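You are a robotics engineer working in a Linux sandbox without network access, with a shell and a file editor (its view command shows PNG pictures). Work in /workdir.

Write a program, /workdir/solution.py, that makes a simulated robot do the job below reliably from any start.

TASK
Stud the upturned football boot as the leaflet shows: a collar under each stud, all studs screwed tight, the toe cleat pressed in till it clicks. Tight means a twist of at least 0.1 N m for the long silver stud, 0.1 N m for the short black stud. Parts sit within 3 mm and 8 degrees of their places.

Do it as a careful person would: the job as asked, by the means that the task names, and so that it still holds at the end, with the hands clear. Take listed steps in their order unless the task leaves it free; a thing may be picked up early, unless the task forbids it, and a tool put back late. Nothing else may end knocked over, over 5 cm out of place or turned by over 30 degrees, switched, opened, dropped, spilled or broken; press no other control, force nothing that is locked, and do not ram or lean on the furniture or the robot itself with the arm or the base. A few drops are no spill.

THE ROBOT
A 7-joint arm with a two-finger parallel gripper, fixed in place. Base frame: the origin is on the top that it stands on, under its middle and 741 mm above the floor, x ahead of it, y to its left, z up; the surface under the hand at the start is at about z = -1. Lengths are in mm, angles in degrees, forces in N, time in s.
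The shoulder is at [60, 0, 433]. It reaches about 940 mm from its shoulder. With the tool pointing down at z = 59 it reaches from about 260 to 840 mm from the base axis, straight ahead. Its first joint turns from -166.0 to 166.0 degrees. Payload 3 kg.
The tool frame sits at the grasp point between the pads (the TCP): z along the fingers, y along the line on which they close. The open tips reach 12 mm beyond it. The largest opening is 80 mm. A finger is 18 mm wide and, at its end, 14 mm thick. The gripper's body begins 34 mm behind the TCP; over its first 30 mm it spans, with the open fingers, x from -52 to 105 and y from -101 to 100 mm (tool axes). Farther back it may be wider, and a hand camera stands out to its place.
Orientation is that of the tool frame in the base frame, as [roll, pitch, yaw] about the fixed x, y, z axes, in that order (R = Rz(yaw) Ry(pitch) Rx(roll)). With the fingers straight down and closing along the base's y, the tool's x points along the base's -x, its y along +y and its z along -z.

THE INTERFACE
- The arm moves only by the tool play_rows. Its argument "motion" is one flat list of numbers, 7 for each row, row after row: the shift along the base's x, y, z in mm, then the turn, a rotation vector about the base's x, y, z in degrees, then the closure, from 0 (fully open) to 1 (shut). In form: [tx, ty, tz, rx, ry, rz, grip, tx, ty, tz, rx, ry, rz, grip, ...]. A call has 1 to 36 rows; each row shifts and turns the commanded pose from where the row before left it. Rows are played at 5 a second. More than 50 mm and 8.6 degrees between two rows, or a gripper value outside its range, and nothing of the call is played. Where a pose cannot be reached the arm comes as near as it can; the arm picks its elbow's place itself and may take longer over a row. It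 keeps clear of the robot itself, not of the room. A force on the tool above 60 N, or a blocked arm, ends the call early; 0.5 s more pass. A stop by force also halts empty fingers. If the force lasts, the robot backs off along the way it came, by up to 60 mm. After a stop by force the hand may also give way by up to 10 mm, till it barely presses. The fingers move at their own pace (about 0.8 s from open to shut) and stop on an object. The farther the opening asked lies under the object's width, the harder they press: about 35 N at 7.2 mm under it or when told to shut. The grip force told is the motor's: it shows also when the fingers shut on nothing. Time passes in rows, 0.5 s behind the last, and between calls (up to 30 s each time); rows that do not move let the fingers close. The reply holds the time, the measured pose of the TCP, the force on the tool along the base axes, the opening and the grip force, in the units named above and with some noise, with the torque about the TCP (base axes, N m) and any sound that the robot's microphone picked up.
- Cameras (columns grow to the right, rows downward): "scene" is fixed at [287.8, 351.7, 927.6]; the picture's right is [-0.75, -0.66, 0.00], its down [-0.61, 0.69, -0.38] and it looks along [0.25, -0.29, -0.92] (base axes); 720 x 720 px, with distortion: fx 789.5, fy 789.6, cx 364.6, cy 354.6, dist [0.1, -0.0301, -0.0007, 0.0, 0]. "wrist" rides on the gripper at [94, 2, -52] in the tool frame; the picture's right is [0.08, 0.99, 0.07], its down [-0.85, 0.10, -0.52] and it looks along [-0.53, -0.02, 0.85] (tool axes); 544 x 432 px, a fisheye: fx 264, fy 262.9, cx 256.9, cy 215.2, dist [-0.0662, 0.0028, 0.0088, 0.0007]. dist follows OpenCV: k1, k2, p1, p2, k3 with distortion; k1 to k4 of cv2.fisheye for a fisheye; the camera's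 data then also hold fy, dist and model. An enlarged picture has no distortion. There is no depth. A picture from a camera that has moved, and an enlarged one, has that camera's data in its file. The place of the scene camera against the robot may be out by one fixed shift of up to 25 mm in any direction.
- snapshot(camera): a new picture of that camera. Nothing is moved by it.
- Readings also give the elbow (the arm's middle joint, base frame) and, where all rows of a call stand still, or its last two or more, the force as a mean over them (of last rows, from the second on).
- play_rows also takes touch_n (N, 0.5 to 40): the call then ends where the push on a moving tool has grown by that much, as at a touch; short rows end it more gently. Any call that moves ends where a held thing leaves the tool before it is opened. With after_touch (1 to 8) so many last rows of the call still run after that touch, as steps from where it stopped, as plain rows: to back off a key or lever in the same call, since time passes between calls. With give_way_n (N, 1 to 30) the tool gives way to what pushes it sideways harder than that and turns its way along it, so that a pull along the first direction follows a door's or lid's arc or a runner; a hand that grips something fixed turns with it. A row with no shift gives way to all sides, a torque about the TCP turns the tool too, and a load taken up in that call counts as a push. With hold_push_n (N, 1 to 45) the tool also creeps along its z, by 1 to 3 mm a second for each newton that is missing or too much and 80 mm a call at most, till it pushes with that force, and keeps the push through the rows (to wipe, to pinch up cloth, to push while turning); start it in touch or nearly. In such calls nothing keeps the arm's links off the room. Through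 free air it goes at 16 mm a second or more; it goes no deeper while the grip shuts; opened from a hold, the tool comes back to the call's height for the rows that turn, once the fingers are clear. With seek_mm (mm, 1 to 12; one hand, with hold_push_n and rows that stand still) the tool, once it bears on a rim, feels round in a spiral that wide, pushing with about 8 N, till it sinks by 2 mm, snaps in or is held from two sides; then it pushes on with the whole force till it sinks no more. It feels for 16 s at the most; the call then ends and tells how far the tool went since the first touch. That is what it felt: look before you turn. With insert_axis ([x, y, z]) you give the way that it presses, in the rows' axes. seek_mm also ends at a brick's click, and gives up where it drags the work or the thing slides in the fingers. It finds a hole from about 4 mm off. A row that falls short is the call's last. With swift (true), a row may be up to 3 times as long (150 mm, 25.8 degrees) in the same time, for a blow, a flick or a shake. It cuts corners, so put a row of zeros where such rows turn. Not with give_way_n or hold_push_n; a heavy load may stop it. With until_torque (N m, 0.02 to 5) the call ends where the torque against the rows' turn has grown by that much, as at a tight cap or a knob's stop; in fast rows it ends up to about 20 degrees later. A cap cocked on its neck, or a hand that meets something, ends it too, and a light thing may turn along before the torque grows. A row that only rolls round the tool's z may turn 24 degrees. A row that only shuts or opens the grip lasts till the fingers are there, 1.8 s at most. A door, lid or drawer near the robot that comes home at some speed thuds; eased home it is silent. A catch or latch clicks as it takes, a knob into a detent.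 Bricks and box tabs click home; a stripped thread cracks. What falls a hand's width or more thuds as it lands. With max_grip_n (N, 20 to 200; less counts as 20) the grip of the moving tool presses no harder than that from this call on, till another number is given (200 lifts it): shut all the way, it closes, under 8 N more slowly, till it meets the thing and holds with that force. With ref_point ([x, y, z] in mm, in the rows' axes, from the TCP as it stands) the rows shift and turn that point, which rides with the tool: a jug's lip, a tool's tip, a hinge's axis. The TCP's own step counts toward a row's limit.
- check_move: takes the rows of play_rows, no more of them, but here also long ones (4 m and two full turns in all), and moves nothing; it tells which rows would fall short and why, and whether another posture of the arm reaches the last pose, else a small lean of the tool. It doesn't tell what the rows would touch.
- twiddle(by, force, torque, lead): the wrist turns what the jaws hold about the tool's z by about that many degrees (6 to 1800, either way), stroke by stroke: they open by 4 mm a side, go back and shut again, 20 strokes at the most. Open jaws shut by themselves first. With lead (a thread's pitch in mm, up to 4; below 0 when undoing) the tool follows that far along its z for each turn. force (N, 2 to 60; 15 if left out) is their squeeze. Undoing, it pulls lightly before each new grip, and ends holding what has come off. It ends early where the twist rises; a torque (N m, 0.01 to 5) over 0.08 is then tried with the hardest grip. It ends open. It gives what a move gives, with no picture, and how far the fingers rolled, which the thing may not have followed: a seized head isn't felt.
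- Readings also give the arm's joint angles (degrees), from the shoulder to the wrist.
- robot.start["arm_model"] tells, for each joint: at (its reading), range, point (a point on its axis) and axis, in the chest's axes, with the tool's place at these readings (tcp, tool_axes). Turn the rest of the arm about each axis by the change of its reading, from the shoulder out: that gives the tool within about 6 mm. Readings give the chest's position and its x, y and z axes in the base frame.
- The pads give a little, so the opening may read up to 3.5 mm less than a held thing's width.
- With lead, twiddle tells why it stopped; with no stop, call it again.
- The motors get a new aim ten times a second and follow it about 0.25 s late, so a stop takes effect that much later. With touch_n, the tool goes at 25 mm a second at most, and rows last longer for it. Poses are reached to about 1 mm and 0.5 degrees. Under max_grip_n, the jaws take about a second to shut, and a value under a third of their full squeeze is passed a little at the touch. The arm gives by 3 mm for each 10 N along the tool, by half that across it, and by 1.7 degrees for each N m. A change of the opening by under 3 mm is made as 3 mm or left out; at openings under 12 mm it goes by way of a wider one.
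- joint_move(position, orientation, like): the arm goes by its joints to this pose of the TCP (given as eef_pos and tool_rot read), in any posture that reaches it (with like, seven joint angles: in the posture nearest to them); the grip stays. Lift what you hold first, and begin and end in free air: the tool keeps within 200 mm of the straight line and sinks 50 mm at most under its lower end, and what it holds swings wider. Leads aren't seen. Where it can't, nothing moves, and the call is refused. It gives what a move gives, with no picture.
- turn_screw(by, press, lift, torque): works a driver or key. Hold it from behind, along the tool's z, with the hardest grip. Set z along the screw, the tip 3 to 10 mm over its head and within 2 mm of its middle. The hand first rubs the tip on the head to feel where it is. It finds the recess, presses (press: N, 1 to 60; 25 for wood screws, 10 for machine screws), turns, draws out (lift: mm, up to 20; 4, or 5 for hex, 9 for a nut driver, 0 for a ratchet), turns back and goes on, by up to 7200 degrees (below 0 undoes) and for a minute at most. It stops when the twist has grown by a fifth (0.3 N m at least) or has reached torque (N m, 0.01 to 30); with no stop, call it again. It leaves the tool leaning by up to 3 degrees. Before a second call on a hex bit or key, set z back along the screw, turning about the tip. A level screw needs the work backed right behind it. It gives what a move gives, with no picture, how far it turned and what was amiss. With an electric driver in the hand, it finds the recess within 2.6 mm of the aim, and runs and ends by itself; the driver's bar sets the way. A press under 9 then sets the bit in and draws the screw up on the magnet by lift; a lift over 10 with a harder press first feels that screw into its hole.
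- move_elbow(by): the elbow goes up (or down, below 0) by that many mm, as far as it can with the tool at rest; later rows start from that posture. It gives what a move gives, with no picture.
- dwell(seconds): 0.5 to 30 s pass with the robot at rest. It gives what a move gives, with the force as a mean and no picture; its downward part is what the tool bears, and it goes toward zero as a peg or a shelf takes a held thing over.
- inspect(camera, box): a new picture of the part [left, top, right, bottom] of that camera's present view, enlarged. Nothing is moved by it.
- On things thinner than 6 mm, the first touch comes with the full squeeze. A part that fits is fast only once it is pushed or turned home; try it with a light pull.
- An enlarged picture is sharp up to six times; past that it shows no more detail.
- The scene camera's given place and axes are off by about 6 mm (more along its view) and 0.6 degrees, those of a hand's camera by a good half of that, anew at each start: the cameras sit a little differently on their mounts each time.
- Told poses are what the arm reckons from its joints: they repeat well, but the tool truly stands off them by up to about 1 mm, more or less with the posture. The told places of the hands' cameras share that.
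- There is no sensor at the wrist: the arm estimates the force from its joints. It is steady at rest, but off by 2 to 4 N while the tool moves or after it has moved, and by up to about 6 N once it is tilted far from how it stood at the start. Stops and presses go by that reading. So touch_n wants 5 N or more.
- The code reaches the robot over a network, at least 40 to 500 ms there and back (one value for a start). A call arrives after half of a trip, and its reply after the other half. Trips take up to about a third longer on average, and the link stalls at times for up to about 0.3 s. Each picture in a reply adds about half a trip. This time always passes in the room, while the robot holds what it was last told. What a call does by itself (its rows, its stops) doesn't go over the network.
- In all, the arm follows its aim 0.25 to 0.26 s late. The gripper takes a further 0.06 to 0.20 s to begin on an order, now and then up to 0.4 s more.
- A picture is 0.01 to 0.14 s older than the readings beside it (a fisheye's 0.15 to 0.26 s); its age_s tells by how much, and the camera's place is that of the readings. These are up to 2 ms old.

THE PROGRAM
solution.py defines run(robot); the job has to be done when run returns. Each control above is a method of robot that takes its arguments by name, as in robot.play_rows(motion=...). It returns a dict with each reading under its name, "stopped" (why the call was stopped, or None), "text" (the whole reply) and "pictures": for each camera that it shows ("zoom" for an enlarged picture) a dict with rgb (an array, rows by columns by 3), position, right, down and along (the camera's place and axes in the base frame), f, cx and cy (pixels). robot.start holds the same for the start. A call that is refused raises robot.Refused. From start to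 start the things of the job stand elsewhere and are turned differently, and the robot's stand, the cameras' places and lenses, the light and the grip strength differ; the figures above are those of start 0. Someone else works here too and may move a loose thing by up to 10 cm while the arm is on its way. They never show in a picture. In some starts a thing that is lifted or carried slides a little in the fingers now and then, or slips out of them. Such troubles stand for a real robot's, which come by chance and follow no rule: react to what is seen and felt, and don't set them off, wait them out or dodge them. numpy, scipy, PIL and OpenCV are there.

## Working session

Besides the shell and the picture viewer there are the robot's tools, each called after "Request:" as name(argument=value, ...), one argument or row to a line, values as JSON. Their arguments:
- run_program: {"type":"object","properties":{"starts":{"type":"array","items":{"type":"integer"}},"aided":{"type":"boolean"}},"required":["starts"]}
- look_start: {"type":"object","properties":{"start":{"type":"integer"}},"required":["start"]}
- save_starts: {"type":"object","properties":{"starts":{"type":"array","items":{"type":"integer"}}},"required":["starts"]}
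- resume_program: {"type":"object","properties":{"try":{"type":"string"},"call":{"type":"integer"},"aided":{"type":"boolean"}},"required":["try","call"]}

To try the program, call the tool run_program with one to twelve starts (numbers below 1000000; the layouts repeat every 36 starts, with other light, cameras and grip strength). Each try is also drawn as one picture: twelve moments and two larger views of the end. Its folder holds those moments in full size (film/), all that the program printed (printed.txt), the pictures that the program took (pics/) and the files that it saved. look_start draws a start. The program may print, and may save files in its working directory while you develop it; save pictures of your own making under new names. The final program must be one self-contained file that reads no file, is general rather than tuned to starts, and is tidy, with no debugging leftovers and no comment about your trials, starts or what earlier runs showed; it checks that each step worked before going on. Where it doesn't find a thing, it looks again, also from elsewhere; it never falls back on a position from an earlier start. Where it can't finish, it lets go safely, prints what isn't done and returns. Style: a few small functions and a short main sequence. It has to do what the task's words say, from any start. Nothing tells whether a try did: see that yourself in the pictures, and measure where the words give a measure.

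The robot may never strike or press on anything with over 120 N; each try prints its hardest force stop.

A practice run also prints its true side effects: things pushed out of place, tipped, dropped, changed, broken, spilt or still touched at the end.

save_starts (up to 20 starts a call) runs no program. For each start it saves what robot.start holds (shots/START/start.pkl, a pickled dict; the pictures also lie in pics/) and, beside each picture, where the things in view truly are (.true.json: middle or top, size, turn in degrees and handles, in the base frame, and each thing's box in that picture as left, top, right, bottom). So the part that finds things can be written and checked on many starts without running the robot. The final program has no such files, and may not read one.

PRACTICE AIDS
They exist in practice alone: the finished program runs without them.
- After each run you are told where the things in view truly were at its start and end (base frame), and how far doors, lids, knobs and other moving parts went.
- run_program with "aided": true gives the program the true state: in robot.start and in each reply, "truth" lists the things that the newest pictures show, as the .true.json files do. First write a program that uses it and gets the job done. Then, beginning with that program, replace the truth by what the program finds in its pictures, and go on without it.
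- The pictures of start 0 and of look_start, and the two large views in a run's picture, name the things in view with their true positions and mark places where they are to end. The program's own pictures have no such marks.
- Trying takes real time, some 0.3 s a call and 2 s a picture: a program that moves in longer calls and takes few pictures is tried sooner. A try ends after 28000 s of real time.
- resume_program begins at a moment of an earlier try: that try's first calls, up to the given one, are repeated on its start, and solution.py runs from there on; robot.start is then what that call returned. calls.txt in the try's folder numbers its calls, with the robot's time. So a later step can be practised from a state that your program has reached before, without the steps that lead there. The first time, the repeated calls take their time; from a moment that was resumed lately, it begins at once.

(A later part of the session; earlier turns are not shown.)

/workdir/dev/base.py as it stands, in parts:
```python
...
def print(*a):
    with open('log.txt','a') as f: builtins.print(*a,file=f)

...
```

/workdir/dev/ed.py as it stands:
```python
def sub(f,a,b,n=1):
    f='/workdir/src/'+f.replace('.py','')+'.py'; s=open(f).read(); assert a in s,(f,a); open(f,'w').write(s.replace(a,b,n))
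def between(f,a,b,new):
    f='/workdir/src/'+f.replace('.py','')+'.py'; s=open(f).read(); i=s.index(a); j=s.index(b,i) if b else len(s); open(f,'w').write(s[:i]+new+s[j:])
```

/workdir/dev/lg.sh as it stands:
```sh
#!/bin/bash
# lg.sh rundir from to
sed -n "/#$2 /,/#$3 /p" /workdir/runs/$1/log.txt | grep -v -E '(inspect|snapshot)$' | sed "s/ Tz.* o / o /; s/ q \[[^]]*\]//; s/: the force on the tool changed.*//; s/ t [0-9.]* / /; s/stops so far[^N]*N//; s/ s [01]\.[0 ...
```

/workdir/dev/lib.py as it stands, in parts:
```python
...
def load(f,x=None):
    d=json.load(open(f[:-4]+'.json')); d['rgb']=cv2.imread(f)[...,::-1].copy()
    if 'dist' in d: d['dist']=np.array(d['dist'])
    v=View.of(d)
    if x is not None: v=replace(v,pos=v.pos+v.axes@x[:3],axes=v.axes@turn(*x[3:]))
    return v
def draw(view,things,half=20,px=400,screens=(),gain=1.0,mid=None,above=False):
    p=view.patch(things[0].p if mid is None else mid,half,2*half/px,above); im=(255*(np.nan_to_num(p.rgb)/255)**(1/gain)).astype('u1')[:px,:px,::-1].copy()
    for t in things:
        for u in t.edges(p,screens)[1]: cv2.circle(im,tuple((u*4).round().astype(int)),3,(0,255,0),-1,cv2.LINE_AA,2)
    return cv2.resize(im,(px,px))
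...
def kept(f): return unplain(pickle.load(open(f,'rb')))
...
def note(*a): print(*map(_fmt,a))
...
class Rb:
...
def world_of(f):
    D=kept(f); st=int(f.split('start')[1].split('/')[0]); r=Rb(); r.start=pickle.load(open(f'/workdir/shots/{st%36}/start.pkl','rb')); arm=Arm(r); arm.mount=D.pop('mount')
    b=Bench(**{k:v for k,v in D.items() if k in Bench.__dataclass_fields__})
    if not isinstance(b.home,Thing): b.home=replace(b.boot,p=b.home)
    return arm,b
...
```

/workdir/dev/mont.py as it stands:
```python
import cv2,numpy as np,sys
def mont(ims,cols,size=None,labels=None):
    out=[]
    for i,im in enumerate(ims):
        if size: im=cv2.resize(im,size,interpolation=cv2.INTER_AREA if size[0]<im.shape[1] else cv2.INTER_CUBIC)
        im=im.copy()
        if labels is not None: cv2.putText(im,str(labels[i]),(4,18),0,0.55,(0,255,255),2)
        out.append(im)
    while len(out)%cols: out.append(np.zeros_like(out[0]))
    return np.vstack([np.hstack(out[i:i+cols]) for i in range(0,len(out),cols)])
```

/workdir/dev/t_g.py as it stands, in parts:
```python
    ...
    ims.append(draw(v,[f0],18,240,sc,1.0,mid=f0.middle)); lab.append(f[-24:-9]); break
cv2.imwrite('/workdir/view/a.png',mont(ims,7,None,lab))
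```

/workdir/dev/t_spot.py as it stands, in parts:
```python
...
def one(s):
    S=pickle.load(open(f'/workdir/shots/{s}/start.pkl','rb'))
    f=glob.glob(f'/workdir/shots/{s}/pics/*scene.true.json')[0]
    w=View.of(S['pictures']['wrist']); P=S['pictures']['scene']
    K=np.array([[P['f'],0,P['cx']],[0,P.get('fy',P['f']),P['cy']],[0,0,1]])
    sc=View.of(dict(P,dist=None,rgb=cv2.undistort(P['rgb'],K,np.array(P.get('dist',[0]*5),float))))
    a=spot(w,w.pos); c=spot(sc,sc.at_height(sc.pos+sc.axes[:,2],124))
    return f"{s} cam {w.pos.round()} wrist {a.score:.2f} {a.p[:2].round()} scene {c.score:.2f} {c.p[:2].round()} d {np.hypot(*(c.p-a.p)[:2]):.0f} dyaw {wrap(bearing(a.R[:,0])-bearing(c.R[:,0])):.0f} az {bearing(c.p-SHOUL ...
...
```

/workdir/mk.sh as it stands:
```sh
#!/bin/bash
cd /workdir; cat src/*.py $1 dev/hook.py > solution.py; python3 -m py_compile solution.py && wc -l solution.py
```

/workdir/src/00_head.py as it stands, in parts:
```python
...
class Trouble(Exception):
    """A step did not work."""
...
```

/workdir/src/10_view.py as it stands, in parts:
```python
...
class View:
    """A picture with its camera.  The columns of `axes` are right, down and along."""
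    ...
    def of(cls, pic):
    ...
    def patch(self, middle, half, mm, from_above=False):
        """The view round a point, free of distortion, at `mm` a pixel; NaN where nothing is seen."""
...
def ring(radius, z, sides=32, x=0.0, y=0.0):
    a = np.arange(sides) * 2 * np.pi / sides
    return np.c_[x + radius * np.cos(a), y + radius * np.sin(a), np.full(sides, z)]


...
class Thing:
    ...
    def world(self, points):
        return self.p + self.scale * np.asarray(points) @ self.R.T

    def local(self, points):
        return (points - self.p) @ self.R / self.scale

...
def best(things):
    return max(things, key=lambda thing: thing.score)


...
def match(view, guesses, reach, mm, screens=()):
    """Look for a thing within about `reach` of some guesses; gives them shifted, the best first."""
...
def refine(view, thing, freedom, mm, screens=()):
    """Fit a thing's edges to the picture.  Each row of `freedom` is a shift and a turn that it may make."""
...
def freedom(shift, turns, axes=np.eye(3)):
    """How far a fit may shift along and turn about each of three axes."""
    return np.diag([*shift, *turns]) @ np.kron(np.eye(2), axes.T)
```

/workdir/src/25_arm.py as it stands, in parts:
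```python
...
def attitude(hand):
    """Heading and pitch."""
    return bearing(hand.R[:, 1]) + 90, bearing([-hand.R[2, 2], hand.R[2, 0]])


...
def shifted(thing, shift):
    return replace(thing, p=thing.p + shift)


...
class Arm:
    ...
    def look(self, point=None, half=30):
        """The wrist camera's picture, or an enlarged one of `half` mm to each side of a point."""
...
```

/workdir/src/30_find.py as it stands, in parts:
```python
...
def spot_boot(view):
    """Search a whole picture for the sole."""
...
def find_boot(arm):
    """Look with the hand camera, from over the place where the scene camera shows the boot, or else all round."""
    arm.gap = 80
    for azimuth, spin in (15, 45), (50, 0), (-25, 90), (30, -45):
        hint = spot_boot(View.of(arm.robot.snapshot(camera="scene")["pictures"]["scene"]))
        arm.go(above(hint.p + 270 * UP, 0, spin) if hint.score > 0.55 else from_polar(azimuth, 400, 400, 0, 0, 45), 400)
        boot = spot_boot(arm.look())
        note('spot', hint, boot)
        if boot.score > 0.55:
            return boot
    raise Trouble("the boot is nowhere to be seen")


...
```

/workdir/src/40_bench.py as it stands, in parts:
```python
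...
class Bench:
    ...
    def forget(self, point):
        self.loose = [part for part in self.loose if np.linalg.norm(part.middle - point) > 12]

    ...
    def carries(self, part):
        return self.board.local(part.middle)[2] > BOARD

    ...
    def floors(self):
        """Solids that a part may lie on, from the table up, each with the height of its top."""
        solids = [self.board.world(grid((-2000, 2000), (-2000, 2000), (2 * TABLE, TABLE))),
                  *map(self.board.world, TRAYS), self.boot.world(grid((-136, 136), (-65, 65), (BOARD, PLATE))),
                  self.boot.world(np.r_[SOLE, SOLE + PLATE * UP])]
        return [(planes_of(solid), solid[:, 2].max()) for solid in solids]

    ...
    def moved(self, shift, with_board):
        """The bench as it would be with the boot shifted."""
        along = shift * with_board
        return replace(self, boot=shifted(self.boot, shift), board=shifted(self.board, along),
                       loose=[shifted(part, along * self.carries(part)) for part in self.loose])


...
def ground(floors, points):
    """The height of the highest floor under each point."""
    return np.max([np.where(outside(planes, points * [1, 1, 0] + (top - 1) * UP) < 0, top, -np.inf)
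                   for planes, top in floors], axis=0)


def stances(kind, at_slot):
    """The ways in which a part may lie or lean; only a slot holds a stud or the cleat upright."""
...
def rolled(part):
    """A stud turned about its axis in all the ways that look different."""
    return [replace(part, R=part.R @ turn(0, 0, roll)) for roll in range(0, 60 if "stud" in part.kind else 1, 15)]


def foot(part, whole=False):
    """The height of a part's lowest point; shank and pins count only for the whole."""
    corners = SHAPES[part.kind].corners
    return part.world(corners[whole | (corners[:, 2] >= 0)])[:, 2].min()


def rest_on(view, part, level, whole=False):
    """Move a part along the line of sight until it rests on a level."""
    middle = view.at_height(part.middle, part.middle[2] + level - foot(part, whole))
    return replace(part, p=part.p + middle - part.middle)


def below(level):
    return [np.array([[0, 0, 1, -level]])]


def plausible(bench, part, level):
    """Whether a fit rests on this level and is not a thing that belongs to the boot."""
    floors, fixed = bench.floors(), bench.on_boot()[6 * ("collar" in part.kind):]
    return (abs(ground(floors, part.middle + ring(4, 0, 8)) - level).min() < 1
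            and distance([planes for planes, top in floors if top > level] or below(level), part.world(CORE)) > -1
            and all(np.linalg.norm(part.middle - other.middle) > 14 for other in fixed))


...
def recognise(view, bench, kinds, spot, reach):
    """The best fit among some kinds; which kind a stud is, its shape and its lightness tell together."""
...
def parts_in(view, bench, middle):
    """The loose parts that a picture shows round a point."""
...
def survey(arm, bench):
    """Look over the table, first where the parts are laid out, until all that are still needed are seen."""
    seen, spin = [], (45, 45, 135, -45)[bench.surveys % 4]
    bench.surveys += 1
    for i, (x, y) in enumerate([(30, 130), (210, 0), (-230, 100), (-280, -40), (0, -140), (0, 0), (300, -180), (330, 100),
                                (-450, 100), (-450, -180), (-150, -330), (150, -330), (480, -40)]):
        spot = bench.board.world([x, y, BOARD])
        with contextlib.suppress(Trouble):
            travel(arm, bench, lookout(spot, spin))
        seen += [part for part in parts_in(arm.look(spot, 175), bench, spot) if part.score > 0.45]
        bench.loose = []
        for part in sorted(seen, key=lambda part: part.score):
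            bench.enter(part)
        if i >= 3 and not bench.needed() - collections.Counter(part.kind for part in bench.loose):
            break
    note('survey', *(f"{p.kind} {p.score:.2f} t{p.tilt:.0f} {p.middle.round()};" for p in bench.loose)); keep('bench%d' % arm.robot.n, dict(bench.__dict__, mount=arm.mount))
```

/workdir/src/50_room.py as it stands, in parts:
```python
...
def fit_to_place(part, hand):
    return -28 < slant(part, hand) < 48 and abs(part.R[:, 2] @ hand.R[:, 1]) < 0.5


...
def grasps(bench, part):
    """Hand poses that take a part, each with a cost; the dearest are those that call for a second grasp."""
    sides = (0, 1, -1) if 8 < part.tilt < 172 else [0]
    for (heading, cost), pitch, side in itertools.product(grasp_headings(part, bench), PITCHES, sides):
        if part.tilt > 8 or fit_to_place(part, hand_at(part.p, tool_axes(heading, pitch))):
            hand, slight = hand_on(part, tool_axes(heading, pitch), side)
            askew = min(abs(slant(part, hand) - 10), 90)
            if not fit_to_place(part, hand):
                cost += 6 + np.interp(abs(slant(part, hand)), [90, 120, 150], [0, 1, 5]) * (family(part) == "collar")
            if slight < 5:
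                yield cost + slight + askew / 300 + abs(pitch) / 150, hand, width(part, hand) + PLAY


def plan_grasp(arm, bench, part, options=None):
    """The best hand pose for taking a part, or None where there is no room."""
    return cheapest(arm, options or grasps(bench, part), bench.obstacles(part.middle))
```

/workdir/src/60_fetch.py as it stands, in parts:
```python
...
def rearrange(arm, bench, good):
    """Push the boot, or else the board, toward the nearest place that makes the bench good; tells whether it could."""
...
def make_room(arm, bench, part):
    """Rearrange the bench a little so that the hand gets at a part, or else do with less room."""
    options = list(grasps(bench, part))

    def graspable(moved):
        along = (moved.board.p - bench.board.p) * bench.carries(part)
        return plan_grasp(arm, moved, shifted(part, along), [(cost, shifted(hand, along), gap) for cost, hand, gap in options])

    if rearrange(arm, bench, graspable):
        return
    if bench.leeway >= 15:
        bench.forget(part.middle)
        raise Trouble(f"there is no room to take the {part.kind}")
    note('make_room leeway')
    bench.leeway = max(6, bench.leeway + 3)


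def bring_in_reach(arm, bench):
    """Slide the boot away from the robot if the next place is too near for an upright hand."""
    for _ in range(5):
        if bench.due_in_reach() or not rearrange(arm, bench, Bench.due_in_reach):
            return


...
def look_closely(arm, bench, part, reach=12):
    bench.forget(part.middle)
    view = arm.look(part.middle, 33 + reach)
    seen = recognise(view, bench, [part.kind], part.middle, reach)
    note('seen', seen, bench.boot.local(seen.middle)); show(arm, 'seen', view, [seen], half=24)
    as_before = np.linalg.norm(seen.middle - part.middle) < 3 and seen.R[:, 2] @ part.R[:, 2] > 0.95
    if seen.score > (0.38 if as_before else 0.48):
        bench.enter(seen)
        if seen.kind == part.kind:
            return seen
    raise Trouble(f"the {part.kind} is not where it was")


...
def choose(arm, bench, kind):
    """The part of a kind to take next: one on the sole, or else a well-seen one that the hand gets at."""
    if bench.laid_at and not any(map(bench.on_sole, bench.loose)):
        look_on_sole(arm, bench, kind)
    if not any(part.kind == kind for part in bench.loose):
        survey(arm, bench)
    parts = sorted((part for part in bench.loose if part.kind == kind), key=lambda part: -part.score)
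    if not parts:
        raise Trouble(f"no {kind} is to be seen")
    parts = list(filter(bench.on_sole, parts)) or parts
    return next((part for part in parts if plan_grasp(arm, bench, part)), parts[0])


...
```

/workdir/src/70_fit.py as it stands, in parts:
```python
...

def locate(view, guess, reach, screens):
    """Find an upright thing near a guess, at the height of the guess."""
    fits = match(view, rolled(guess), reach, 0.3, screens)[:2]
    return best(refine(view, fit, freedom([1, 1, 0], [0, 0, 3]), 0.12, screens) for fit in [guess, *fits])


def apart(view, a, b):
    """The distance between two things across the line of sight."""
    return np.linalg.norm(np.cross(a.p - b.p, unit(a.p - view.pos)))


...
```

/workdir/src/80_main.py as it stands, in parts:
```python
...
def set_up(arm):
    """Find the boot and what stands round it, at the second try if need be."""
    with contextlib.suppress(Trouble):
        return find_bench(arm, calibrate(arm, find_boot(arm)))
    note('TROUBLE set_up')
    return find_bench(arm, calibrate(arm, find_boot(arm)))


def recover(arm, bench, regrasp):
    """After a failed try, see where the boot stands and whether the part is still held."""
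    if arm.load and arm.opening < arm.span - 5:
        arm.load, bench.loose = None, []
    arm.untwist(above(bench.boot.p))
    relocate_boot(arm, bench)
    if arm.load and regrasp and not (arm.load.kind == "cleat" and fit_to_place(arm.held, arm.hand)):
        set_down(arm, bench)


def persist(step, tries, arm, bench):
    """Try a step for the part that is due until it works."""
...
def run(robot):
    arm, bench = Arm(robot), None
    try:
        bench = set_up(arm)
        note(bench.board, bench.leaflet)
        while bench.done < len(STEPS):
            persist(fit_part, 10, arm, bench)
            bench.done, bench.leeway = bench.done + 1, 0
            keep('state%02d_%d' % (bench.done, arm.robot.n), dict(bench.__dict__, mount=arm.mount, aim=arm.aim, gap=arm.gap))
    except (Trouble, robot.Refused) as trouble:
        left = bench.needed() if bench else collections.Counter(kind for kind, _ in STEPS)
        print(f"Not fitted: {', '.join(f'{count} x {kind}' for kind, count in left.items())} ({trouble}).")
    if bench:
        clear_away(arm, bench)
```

View /workdir/runs/033_start53/film.png

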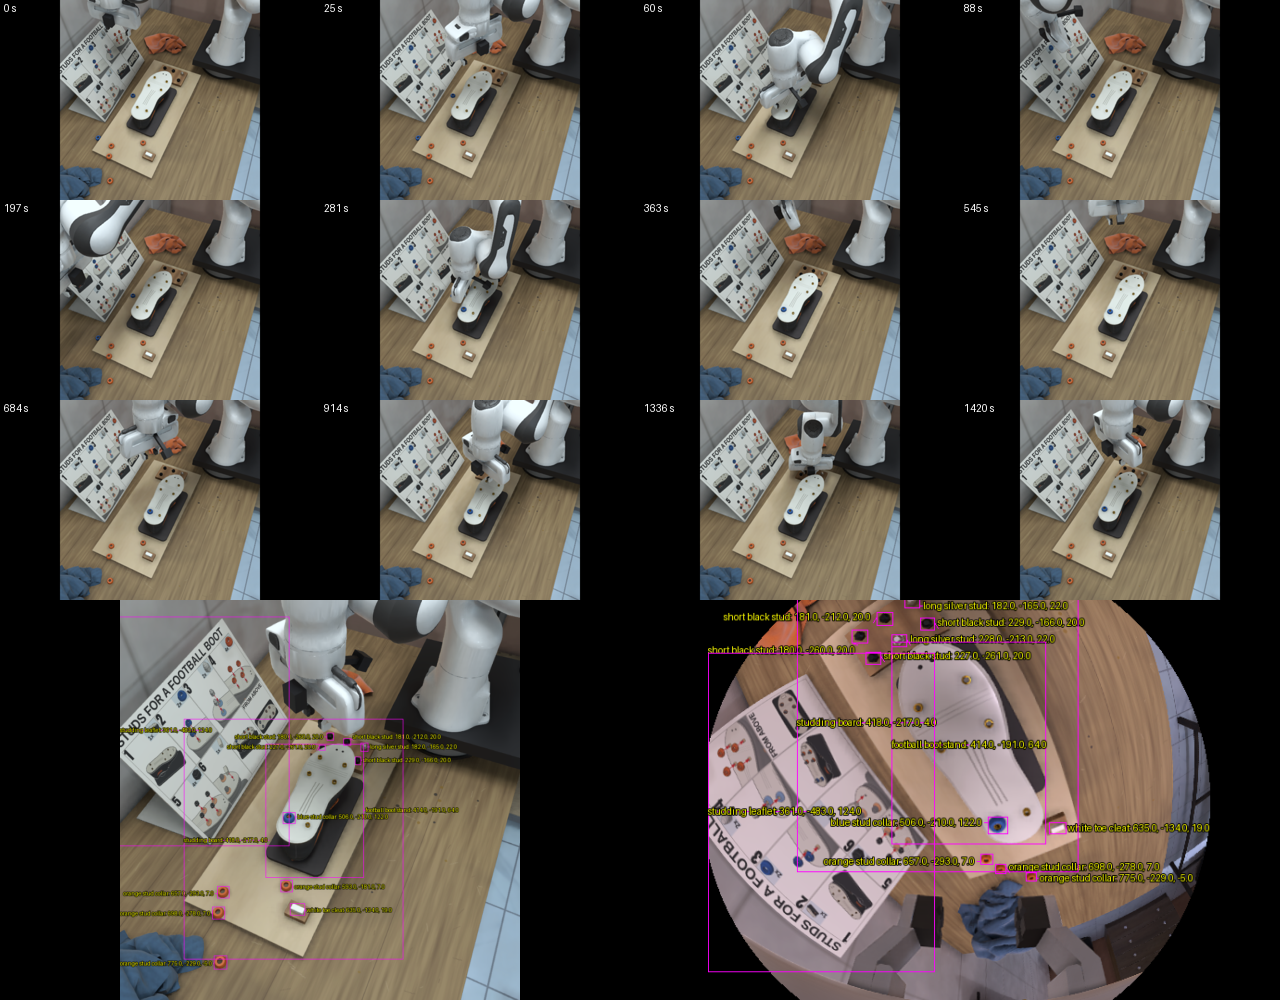

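```bash
cd /workdir && grep -vE "^  #" runs/033_start53/log.txt | cut -c1-200 | sed -n '48,90p' | grep -v -e relocate -e ^board| head -40; grep -o "blue collar 0.[6-9][0-9] t[0-9]* \[[^]]*\]" runs/033_start53/log.txt; ls runs/033_start53/*seen.png; python3 - <<'E'
import cv2,numpy as np,sys
sys.path.insert(0,'dev')
from lib import *
ims=[]
for s in (32,30,8,27,18,12):
    S=pickle.load(open(f'/workdir/shots/{s}/start.pkl','rb')); v=View.of(S['pictures']['scene']); b=spot_boot(v)
    p=v.patch(b.world([0,0,-50]),170,0.8); ims.append((255*(np.nan_to_num(p.rgb)/255)**0.45).astype('u1')[:420,:420,::-1]); print(s,b.local(v.pos))
cv2.imwrite('view/a.png',np.vstack([np.hstack(ims[:3]),np.hstack(ims[3:])]))
E
```

```text
===== fit_part blue collar [-90, -20, 0] 5
make_room leeway
plan <blue collar [ 186.44 -156.48   29.73] yaw 120.9 tilt 122.8 s 1.0247 sc 0.50> heading -111.99 pitch 40.00 slant 168.24 room 6.98
seen <blue collar [ 197.65 -164.88   29.88] yaw -152.7 tilt 129.5 s 1.0247 sc 0.09> [214.39   6.01 -89.02]
TROUBLE the blue collar is not where it was
===== fit_part blue collar [-90, -20, 0] 6
make_room leeway
make_room leeway
make_room leeway
TROUBLE there is no room to take the blue collar
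===== fit_part blue collar [-90, -20, 0] 7
survey blue collar 0.46 t180 [ 849. -307.   -4.]; cleat 0.49 t51 [ -17. -285.    4.]; blue collar 0.57 t28 [ 181. -163.   27.]; blue collar 0.58 t29 [ 226. -215.   27.]; cleat 0.83 t0 [ 635. -134.   2
plan <blue collar [ 225.47 -216.52   23.25] yaw 149.4 tilt 29.4 s 1.0247 sc 0.58> heading 27.15 pitch 10.00 slant -14.77 room 5.30
seen <blue collar [ 230.23 -212.79   17.57] yaw 178.9 tilt 0.0 s 1.0247 sc 0.22> [179.93  54.69 -94.5 ]
TROUBLE the blue collar is not where it was
===== fit_part blue collar [-90, -20, 0] 8
plan <blue collar [ 182.91 -162.59   22.94] yaw -85.4 tilt 27.6 s 1.0247 sc 0.57> heading 66.70 pitch -30.00 slant -11.40 room 8.86
TROUBLE a pose is out of reach
===== fit_part blue collar [-90, -20, 0] 9
plan <blue collar [ 182.91 -162.59   22.94] yaw -85.4 tilt 27.6 s 1.0247 sc 0.57> heading -33.23 pitch 20.00 slant 38.60 room 4.58
seen <blue collar [ 181.75 -160.19   26.47] yaw -59.0 tilt 50.3 s 1.0247 sc 0.26> [231.3    6.35 -87.25]
TROUBLE the blue collar is not where it was
real 2739.98 cpu 1060.63
blue collar 0.94 t0 [ 643. -367.   -4.]
blue collar 0.98 t0 [ 392. -334.    8.]
blue collar 0.84 t0 [ 421. -245.   16.]
blue collar 0.62 t0 [ 228. -214.   22.]
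blue collar 0.84 t0 [ 420. -217.   16.]
blue collar 0.88 t0 [ 421. -216.   16.]
runs/033_start53/f0055_seen.png
runs/033_start53/f0082_seen.png
runs/033_start53/f0105_seen.png
runs/033_start53/f0134_seen.png
runs/033_start53/f0159_seen.png
runs/033_start53/f0208_seen.png
runs/033_start53/f0219_seen.png
runs/033_start53/f0274_seen.png
runs/033_start53/f0301_seen.png
32 [-721.8  -640.75  719.5 ]
30 [-687.71 -618.19  783.57]
8 [-603.67 -639.99  310.18]
27 [-435.34 -456.27  674.76]
18 [-450.49 -433.18  619.3 ]
12 [ 366.37 -383.46  667.03]
```

View /workdir/view/a.png

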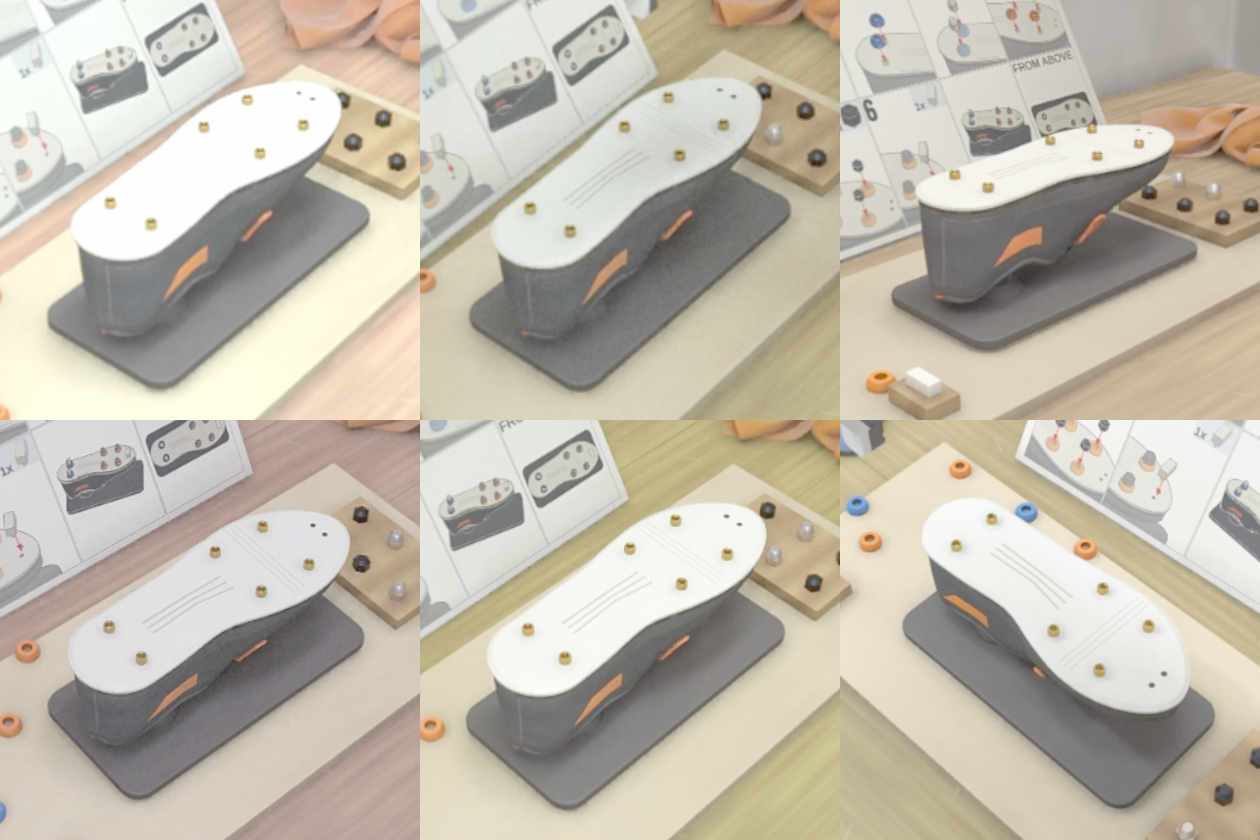

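```bash
cd /workdir && ls -d runs/02[5-9]_* runs/03* | wc -l; for f in $(grep -l "left the tool" runs/0[23]*/log.txt); do echo "$f: $(grep -c 'left the tool' $f) $(cat $(dirname $f)/printed.txt | grep -o '(.*)' | head -1)"; grep -B8 "left the tool" $f | grep -E "left the tool|^seen" | sed -E 's/ t [0-9.]+//; s/F \[.*stopped/ /; s/yaw.*sc//' | cut -c1-170; done
```

```text
74
runs/028_start29/log.txt: 1 
seen <orange collar [ 575.3  -439.05   12.52]  0.90> [-206.8   126.56 -108.  ]
  #253 play13  [534.4,-401.8,195.1] [179.9,-5.2,108.6]   in row 8: the held thing left the tool
runs/029_start1/log.txt: 1 
seen <blue collar [291.66 339.12  10.54]  0.87> [-231.79   92.93 -108.  ]
  #63 play16  [362.2,312.3,195.1] [-179.9,-0.1,-140.4]   in row 10: the held thing left the tool
runs/030_start13/log.txt: 1 
seen <blue collar [774.47 249.44  -6.94]  0.90> [-304.03   72.29 -120.  ]
  #90 play15  [660.4,196.9,195.5] [-179.5,3.2,-157.7]   in row 11: the held thing left the tool
runs/030_start18/log.txt: 1 
seen <blue collar [ 532.42 -399.71    6.43]  0.88> [ -40.92  118.14 -108.  ]
  #112 play12  [532.3,-398.4,184.3] [179.9,0.1,-103.2]   in row 6: the held thing left the tool
runs/031_start27/log.txt: 1 
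seen <orange collar [707.32 204.76   8.47]  0.86> [-243.68   94.61 -108.  ]
  #281 play13  [633.6,177.7,194.9] [-179.9,-0.1,-44.2]   in row 9: the held thing left the tool
runs/031_start7/log.txt: 1 (there is no room to take the black stud)
seen <blue collar [287.56 522.45   8.04]  0.86> [-222.19   14.24 -108.  ]
  #103 play14  [286.7,513.1,194.9] [-179.8,-0.1,-59.7]   in row 8: the held thing left the tool
runs/032_start39/log.txt: 1 (there is no room to take the orange collar)
seen <orange collar [262.98 341.98  -8.11]  0.92> [-294.58  121.54 -120.  ]
  #344 play20  [518.6,211.0,194.7] [179.7,-0.1,178.7]   in row 20: the held thing left the tool
runs/032_start48/log.txt: 1 
  #451 play1  [467.3,-28.6,152.4] [-179.9,-37.7,-131.9]   in row 1: the held thing left the tool
runs/033_start39/log.txt: 1 
seen <orange collar [324.32 365.79   3.18]  0.91> [-235.02  146.64 -108.  ]
  #220 play19  [363.7,334.2,195.4] [-179.9,0.1,-128.1]   in row 10: the held thing left the tool
runs/033_start53/log.txt: 1 (the blue collar is not where it was)
  #113 play15  [431.9,-223.7,195.1] [-179.8,-9.7,-121.8]   in row 13: the held thing left the tool
```

```bash
cd /workdir && grep -vE "^  #" runs/033_start43/log.txt | awk '/fit_part silver stud \[-90, -20/{f=1} f' | grep -v -e relocate -e ^board | sed -E 's/(orange collar|cleat) [^;]*; ?//g' | cut -c1-330 | head -48; ls runs/033_start43/*seen.png; grep -h "stops so far" runs/033_start57/log.txt | head -1 | cut -c1-420
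```

```text
===== fit_part silver stud [-90, -20, 0] 0
survey black stud 0.49 t180 [311.  48.  32.]; silver stud 0.54 t0 [317.  39.  28.]; black stud 0.57 t97 [345.  62.  33.]; black stud 0.60 t88 [263. -14.  18.]; black stud 0.63 t0 [339.  12.  28.]; 
make_room leeway
plan <silver stud [316.83  38.5   23.4 ] yaw -50.1 tilt 0.0 s 1.0742 sc 0.54> heading -105.00 pitch 20.00 slant 20.00 room 23.64
seen <black stud [312.    45.19  32.76] yaw -133.6 tilt 91.1 s 1.0742 sc 0.64> [217.51  53.13 -89.87]
TROUBLE the silver stud is not where it was
===== fit_part silver stud [-90, -20, 0] 1
survey black stud 0.54 t0 [345.  58.  28.]; black stud 0.59 t56 [262. -15.  18.]; black stud 0.64 t63 [310.  47.  33.]; 
TROUBLE no silver stud is to be seen
===== fit_part silver stud [-90, -20, 0] 2
survey black stud 0.45 t180 [311.  49.  32.]; silver stud 0.46 t180 [525. 476.   9.]; black stud 0.52 t55 [263. -12.  18.]; black stud 0.62 t0 [347.  61.  28.]; black stud 0.72 t0 [339.  15.  28.]; 
make_room leeway
make_room leeway
make_room leeway
TROUBLE there is no room to take the silver stud
===== fit_part silver stud [-90, -20, 0] 3
survey black stud 0.53 t66 [313.  45.  33.]; black stud 0.55 t0 [346.  59.  28.]; black stud 0.60 t56 [260. -18.  19.]; black stud 0.64 t0 [338.  12.  28.]; 
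TROUBLE no silver stud is to be seen
===== fit_part silver stud [-90, -20, 0] 4
survey silver stud 0.48 t92 [315. -21.  18.]; black stud 0.48 t62 [312.  44.  33.]; black stud 0.58 t0 [347.  59.  28.]; black stud 0.58 t59 [260. -18.  19.]; black stud 0.64 t0 [338.  12.  28.]; 
plan <silver stud [310.61 -21.46  18.31] yaw 97.1 tilt 91.7 s 1.0742 sc 0.48> heading -83.42 pitch 10.00 slant -81.71 room 12.38
seen <silver stud [307.42 -21.37  18.13] yaw 99.2 tilt 90.4 s 1.0742 sc 0.65> [ 280.89   55.92 -103.42]
TROUBLE the fingers do not get down round the silver stud
===== fit_part silver stud [-90, -20, 0] 5
plan <silver stud [307.42 -21.37  18.13] yaw 99.2 tilt 90.4 s 1.0742 sc 0.65> heading -47.23 pitch 20.00 slant -70.43 room 18.99
seen <silver stud [308.24 -22.03  18.24] yaw 95.3 tilt 91.0 s 1.0742 sc 0.57> [ 281.57   56.96 -103.37]
plan <silver stud [308.24 -22.03  18.24] yaw 95.3 tilt 91.0 s 1.0742 sc 0.57> heading 94.24 pitch -10.00 slant 81.04 room 15.25
seen <silver stud [312.83 -19.21  18.15] yaw -89.6 tilt 91.7 s 1.0742 sc 0.27> [ 279.31   53.32 -103.5 ]
TROUBLE the silver stud is not where it was
===== fit_part silver stud [-90, -20, 0] 6
survey black stud 0.51 t0 [345.  58.  28.]; black stud 0.53 t56 [308.  50.  33.]; black stud 0.58 t87 [263. -13.  18.]; black stud 0.61 t53 [337.  14.  32.]; 
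TROUBLE no silver stud is to be seen
===== fit_part silver stud [-90, -20, 0] 7
survey silver stud 0.46 t180 [524. 476.   9.]; black stud 0.63 t0 [339.  15.  28.]; black stud 0.63 t61 [264. -12.  19.]; black stud 0.66 t0 [346.  61.  28.]; 
TROUBLE there is no room to take the silver stud
===== fit_part silver stud [-90, -20, 0] 8
survey silver stud 0.45 t93 [315. -21.  18.]; black stud 0.49 t180 [311.  48.  32.]; black stud 0.56 t60 [261. -19.  19.]; black stud 0.58 t0 [346.  59.  28.]; black stud 0.65 t0 [339.  12.  28.]; 
plan <silver stud [310.9  -21.4   18.47] yaw 94.7 tilt 92.8 s 1.0742 sc 0.45> heading -92.58 pitch 30.00 slant -62.80 room 18.17
seen <silver stud [308.55 -21.39  18.29] yaw 100.1 tilt 91.4 s 1.0742 sc 0.48> [ 281.49   59.28 -103.35]
plan <silver stud [308.55 -21.39  18.29] yaw 100.1 tilt 91.4 s 1.0742 sc 0.48> heading -45.37 pitch 20.00 slant -71.67 room 18.98
seen <silver stud [308.54 -21.8   18.16] yaw 96.1 tilt 90.6 s 1.0742 sc 0.58> [ 282.18   59.3  -103.41]
plan <silver stud [308.54 -21.8   18.16] yaw 96.1 tilt 90.6 s 1.0742 sc 0.58> heading -92.77 pitch 30.00 slant -60.56 room 16.99
seen <silver stud [318.06 -19.8   18.48] yaw -85.1 tilt 92.6 s 1.0742 sc 0.46> [ 281.23   60.24 -103.26]
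TROUBLE the silver stud is not where it was
===== fit_part silver stud [-90, -20, 0] 9
survey black stud 0.58 t60 [259. -18.  19.]; black stud 0.61 t0 [339.  12.  28.]; black stud 0.68 t0 [347.  59.  28.]; 
TROUBLE no silver stud is to be seen
real 6527.89 cpu 3409.13
runs/033_start43/f0105_seen.png
runs/033_start43/f0110_seen.png
runs/033_start43/f0139_seen.png
runs/033_start43/f0160_seen.png
runs/033_start43/f0190_seen.png
runs/033_start43/f0199_seen.png
runs/033_start43/f0216_seen.png
runs/033_start43/f0219_seen.png
runs/033_start43/f0224_seen.png
runs/033_start43/f0298_seen.png
runs/033_start43/f0458_seen.png
runs/033_start43/f0477_seen.png
runs/033_start43/f0484_seen.png
runs/033_start43/f0617_seen.png
runs/033_start43/f0622_seen.png
runs/033_start43/f0626_seen.png
  #39 play32 {'touch_n': 6} t 76.40 [475.3,182.1,127.8] [-180.0,-0.1,-156.0] F [0.9,1.9,0.7] Tz 0.13 o 15.80 q [21,23,2,144,-4,13,2] stops so far: 1, the hardest at 60 N stopped in row 20: the force on the tool passed its limit at 60 N (the readings are from after the stop)
```

```bash
cd /workdir && python3 - <<'E'
import sys
sys.path.insert(0,'dev')
from lib import *
ims=[]
for n in (458,477,484,617,622,626):
    D=kept(f'runs/033_start43/f0{n}_seen.pkl'); v=D['view']; t=D['things'][0]
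    p=v.patch(t.middle,24,48/210); a=(255*(np.nan_to_num(p.rgb)/255)**0.8).astype('u1')[:210,:210,::-1]
    ims.append(np.vstack([a,draw(v,[t],24,210,mid=t.middle,gain=1.25)]))
cv2.imwrite('view/a.png',np.hstack(ims))
E
dev/lg.sh 033_start43 456 463 200
```

```text
  #456 play8  [309.5,-20.6,330.2] [178.8,-15.9,-171.6] F [2.8,-0.7,-1.0] o 24.80
  #457 play12 {touch_n: 9} [310.5,-21.7,53.3] [-179.9,-10.2,-171.6] F [0.9,-0.2,0.6] o 24.80
seen <silver stud [307.42 -21.37  18.13] yaw 99.2 tilt 90.4 sc 0.65> [ 280.89   55.92 -103.42]
  #459 check_move every row is in reach
  #460 play2  [307.3,-22.0,45.3] [-180.0,-10.2,-162.4] F [1.3,-0.4,0.7] o 24.80
  #461 play6 {touch_n: 6} [307.3,-22.3,36.4] [179.9,-10.2,-162.6] F [1.1,-1.2,0.0] o 27.60 stopped in row 5
  #462 play14 {touch_n: 6} [307.2,-22.1,36.4] [179.9,-10.2,-162.6] F [1.2,-0.7,-0.2] o 27.60 stopped in row 2
TROUBLE the fingers do not get down round the silver stud
===== fit_part silver stud [-90, -20, 0] 5
  #463 play32  [241.9,279.6,258.8] [180.0,-2.0,-123.5] F [1.0,-2.5,-1.1] o 27.60
```

View /workdir/view/a.png

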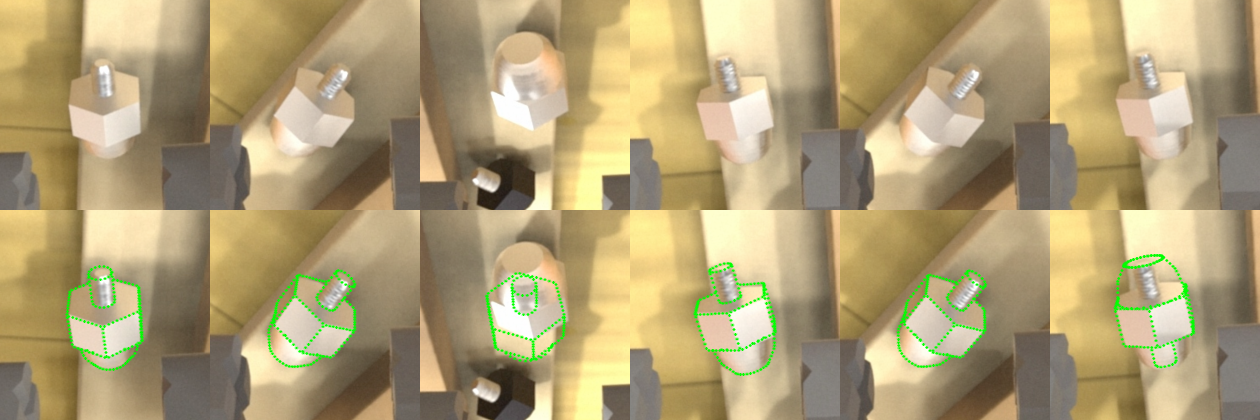

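```bash
cd /workdir/dev && cat > t7.py <<'E'
from lib import *
arm,b=world_of(sorted(glob.glob('/workdir/runs/033_start43/bench4*.pkl'))[-1])
true=kept('/workdir/runs/033_start43/f0477_seen.pkl')['things'][0]
note(b.board.local(true.middle))
ims=[]
for n in (458,477,484,617,622,626):
    D=kept(f'/workdir/runs/033_start43/f0{n}_seen.pkl'); view=D['view']; spot=true.middle; kind=true.kind; reach=12; bench=b
    mm = np.linalg.norm(spot - view.pos) / 1000
    t=refine(view,match(view,rolled(true),8,0.4)[0],freedom([2,2,0],[6,6,8]),mm); ims.append(draw(view,[t],24,210,mid=t.middle))
    note(n,'true',t,match(view,rolled(true),8,0.4)[0].score)
    for level in set(ground(bench.floors(), spot + ring(12, 0, 8))):
        screens = below(level) + [planes for planes, top in bench.floors()[:4] if top > level]
        guesses = [rest_on(view, Thing(kind, spot - 4 * R[:, 2], R, bench.boot.scale), level) for R in bench.board.R @ stances(kind, False)]
        guesses = sum(map(rolled, match(view, guesses, reach, 0.25 + mm, screens[:1])[:16]), [])
        out=[]
        for part in match(view, guesses, reach, 0.25 + mm, screens)[:6]:
            s=part.score; part = rest_on(view, refine(view, part, freedom([2, 2, 0], [6, 6, 8]), mm, screens), level)
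            out.append(f"{s:.2f}>{part.score:.2f} {part.R[:,2]@true.R[:,2]:.1f} {int(plausible(bench,part,level))} {b.board.local(part.middle)[0]:.0f}|")
        print('  ',round(level),*out)
cv2.imwrite('/workdir/view/a.png',np.hstack(ims))
E
python3 t7.py
```

```text
[ 276.78   27.92 -103.37]
458 true <silver stud [307.28 -21.33  18.24] yaw 97.9 tilt 88.2 s 1.0742 sc 0.63> 0.61
   9 0.54>0.67 1.0 1 276| 0.51>0.68 1.0 1 276| 0.48>0.59 1.0 1 276| 0.44>0.42 1.0 1 275| 0.43>0.41 -1.0 1 276| 0.41>0.23 -0.8 1 275|
   -4 0.58>0.43 1.0 0 277| 0.56>0.31 -1.0 0 277| 0.53>0.47 -1.0 0 277| 0.51>0.46 1.0 0 277| 0.50>0.34 1.0 0 276| 0.46>0.28 0.8 0 278|
477 true <silver stud [308.25 -22.12  18.24] yaw 95.0 tilt 90.8 s 1.0742 sc 0.50> 0.51
   9 0.47>0.59 1.0 1 277| 0.42>0.52 1.0 1 277| 0.40>0.32 1.0 1 277| 0.40>0.43 1.0 1 276| 0.39>0.41 1.0 1 276| 0.35>0.27 1.0 1 276|
   -4 0.60>0.50 -1.0 0 275| 0.55>0.52 1.0 0 271| 0.55>0.44 -1.0 0 274| 0.52>0.40 1.0 0 275| 0.50>0.37 1.0 0 272| 0.47>0.40 1.0 0 273|
484 true <silver stud [312.93 -20.71  18.24] yaw 96.1 tilt 89.1 s 1.0742 sc 0.54> 0.56
   9 0.43>0.29 -1.0 1 275| 0.42>0.27 1.0 1 276| 0.41>0.26 1.0 1 276| 0.41>0.26 1.0 1 277| 0.40>0.13 1.0 1 274| 0.39>0.25 0.8 1 275|
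   -4 0.51>0.44 1.0 0 276| 0.49>0.26 -1.0 0 274| 0.48>0.36 -1.0 0 275| 0.47>0.35 -1.0 0 276| 0.45>0.22 -1.0 0 274| 0.44>0.17 -1.0 0 274|
617 true <silver stud [308.77 -21.19  18.24] yaw 97.7 tilt 89.3 s 1.0742 sc 0.53> 0.50
   9 0.43>0.50 1.0 1 276| 0.42>0.46 -1.0 1 276| 0.40>0.42 1.0 1 276| 0.39>0.44 1.0 1 277| 0.37>0.39 -1.0 1 276| 0.35>0.33 1.0 1 278|
   -4 0.43>0.32 -1.0 0 278| 0.42>0.23 1.0 0 278| 0.40>0.37 1.0 0 278| 0.38>0.31 1.0 0 278| 0.38>0.36 -1.0 0 278| 0.35>0.10 1.0 0 279|
622 true <silver stud [308.46 -21.94  18.24] yaw 95.8 tilt 90.4 s 1.0742 sc 0.52> 0.51
   9 0.51>0.60 1.0 1 277| 0.42>0.48 1.0 1 277| 0.40>0.42 1.0 1 276| 0.38>0.40 1.0 1 276| 0.38>0.26 1.0 1 277| 0.37>0.14 -0.9 1 275|
   -4 0.56>0.46 -1.0 0 275| 0.56>0.57 1.0 0 271| 0.53>0.48 -1.0 0 273| 0.52>0.45 1.0 0 274| 0.52>0.51 1.0 0 271| 0.50>0.37 1.0 0 270|
626 true <silver stud [308.82 -20.99  18.24] yaw 97.7 tilt 89.1 s 1.0742 sc 0.52> 0.51
   9 0.45>0.38 1.0 1 276| 0.42>0.49 -1.0 1 276| 0.40>0.46 1.0 1 276| 0.38>0.39 -1.0 1 276| 0.38>0.38 1.0 1 275| 0.38>0.46 1.0 1 276|
   -4 0.54>0.52 0.1 0 273| 0.46>0.44 -1.0 0 278| 0.46>0.33 1.0 0 278| 0.45>0.45 0.1 0 273| 0.44>0.26 1.0 0 277| 0.41>0.40 -1.0 0 278|
```

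View /workdir/view/a.png

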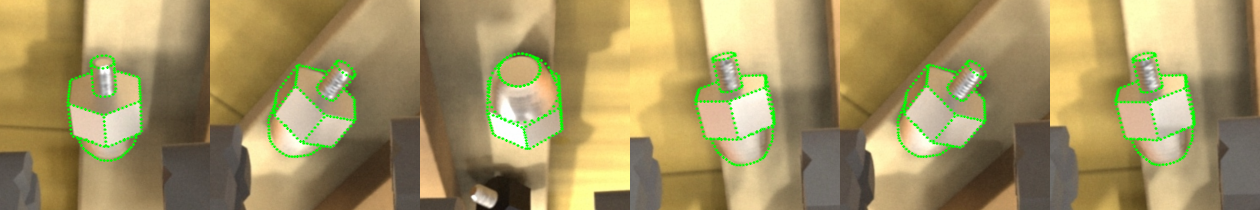

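```bash
cd /workdir/dev && cat > e9.py <<'E'
from ed import *
sub('50_room','if part.tilt > 8 or fit_to_place(','if part.tilt > 8 or bench.leeway or fit_to_place(')
E
python3 e9.py; cat > t_map2.py <<'E'
from lib import *
from multiprocessing import Pool
Rb.check_move=lambda s,**k:{'text':''}
def one(a):
    x,y=a
    for l in (6,15):
      for sh in (0,-42,-70,-100):
        b.boot=replace(b.boot,p=b.home.world([0,sh,0]),R=b.home.R)
        q=b.boot.world([x,y,0]); z=ground(b.floors()[:5],q+ring(6,0,8)).max()
        p=Thing('orange collar',np.r_[q[:2],z],np.eye(3),b.boot.scale)
        b.leeway=l; h=plan_grasp(arm,b,p)
        if h: return f"{l}/{-sh}/{attitude(h)[1]:.0f}".rjust(10)
    return 'X'.rjust(10)
for f in sys.argv[1:]:
  arm,b=world_of(sorted(glob.glob(f'/workdir/runs/{f}/bench*.pkl'))[0]); b.loose=[]
  print(f,b.home.local(b.leaflet.p))
  with Pool(2) as P:
    for y in (75,52,-52):
        print('%4d'%y,' '.join(P.map(one,[(x,y) for x in (-100,-50,0,50,100)],1)),flush=True)
E
OMP_NUM_THREADS=1 timeout 575 python3 t_map2.py 033_start53 033_start39
```

```text
033_start53 [  54.9   165.58 -124.  ]
  75   6/42/-25  15/42/-25   15/42/45   15/42/45   15/0/-25
  52          X          X          X          X          X
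 -52          X          X          X          X          X
033_start39 [ -41.58  173.56 -124.  ]
  75    6/42/45    6/42/45    6/42/45    6/42/45    6/42/40
  52          X          X          X          X          X
 -52          X          X          X          X          X
```

```bash
cd /workdir/dev && cat > e9.py <<'E'
from ed import *
sub('50_room','if part.tilt > 8 or bench.leeway or fit_to_place(','if part.tilt > 8 or fit_to_place(')
sub('40_bench','''        seen += [part for part in parts_in(arm.look(spot, 175), bench, spot) if part.score > 0.45]
''','''        for part in parts_in(arm.look(spot, 175), bench, spot):
            if 0.3 < part.score < 0.65:
                before = part
                part = recognise(arm.look(part.middle), bench, [part.kind], part.middle, 8)
                note('second', before, part)
            seen += [part] * (part.score > 0.45)
''')
sub('60_fetch','''    note('seen', seen''','''    if part.score and seen.kind == part.kind:
        seen = best([seen, locate(view, part, 8, below(foot(part)))])
    note('seen', seen''')
between('60_fetch','    options = list(grasps(bench, part))','def bring_in_reach','''    def graspable(moved):
        along = (moved.board.p - bench.board.p) * bench.carries(part)
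        return plan_grasp(arm, moved, shifted(part, along), [(cost, shifted(hand, along), gap) for cost, hand, gap in options])

    for bench.leeway in (0, 6, 10, 15):
        options = list(grasps(bench, part))
        note('leeway', bench.leeway)
        if graspable(bench) or rearrange(arm, bench, graspable):
            return
    bench.forget(part.middle)
    raise Trouble(f"there is no room to take the {part.kind}")


''')
sub('60_fetch','''    parts = list(filter(bench.on_sole, parts)) or parts
''','''    parts = list(filter(bench.on_sole, parts)) or [part for part in parts if part.score > parts[0].score - 0.3]
''')
sub('80_main','''    if arm.load and arm.opening < arm.span - 5:''','''    bench.leeway = 0
    if arm.load and arm.opening < arm.span - 5:''')
sub('80_main','persist(fit_part, 10,','persist(fit_part, 14,')
s=open('../src/70_fit.py').read(); i=s.index('def locate'); j=s.index('def apart'); blk=s[i:j]
sub('70_fit',blk,''); sub('40_bench','def foot(',blk.replace('Find an upright thing near a guess, at the height of the guess.','Find a thing near a guess, at the height and with the lean of the guess.')+'def foot(')
E
python3 e9.py; cat > x10.py <<'E'

def run(robot):
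    arm = Arm(robot); bench = set_up(arm)
    for _ in range(3):
        survey(arm, bench)
E
cd ..; ./mk.sh dev/x10.py
```

```text
1566 solution.py
```

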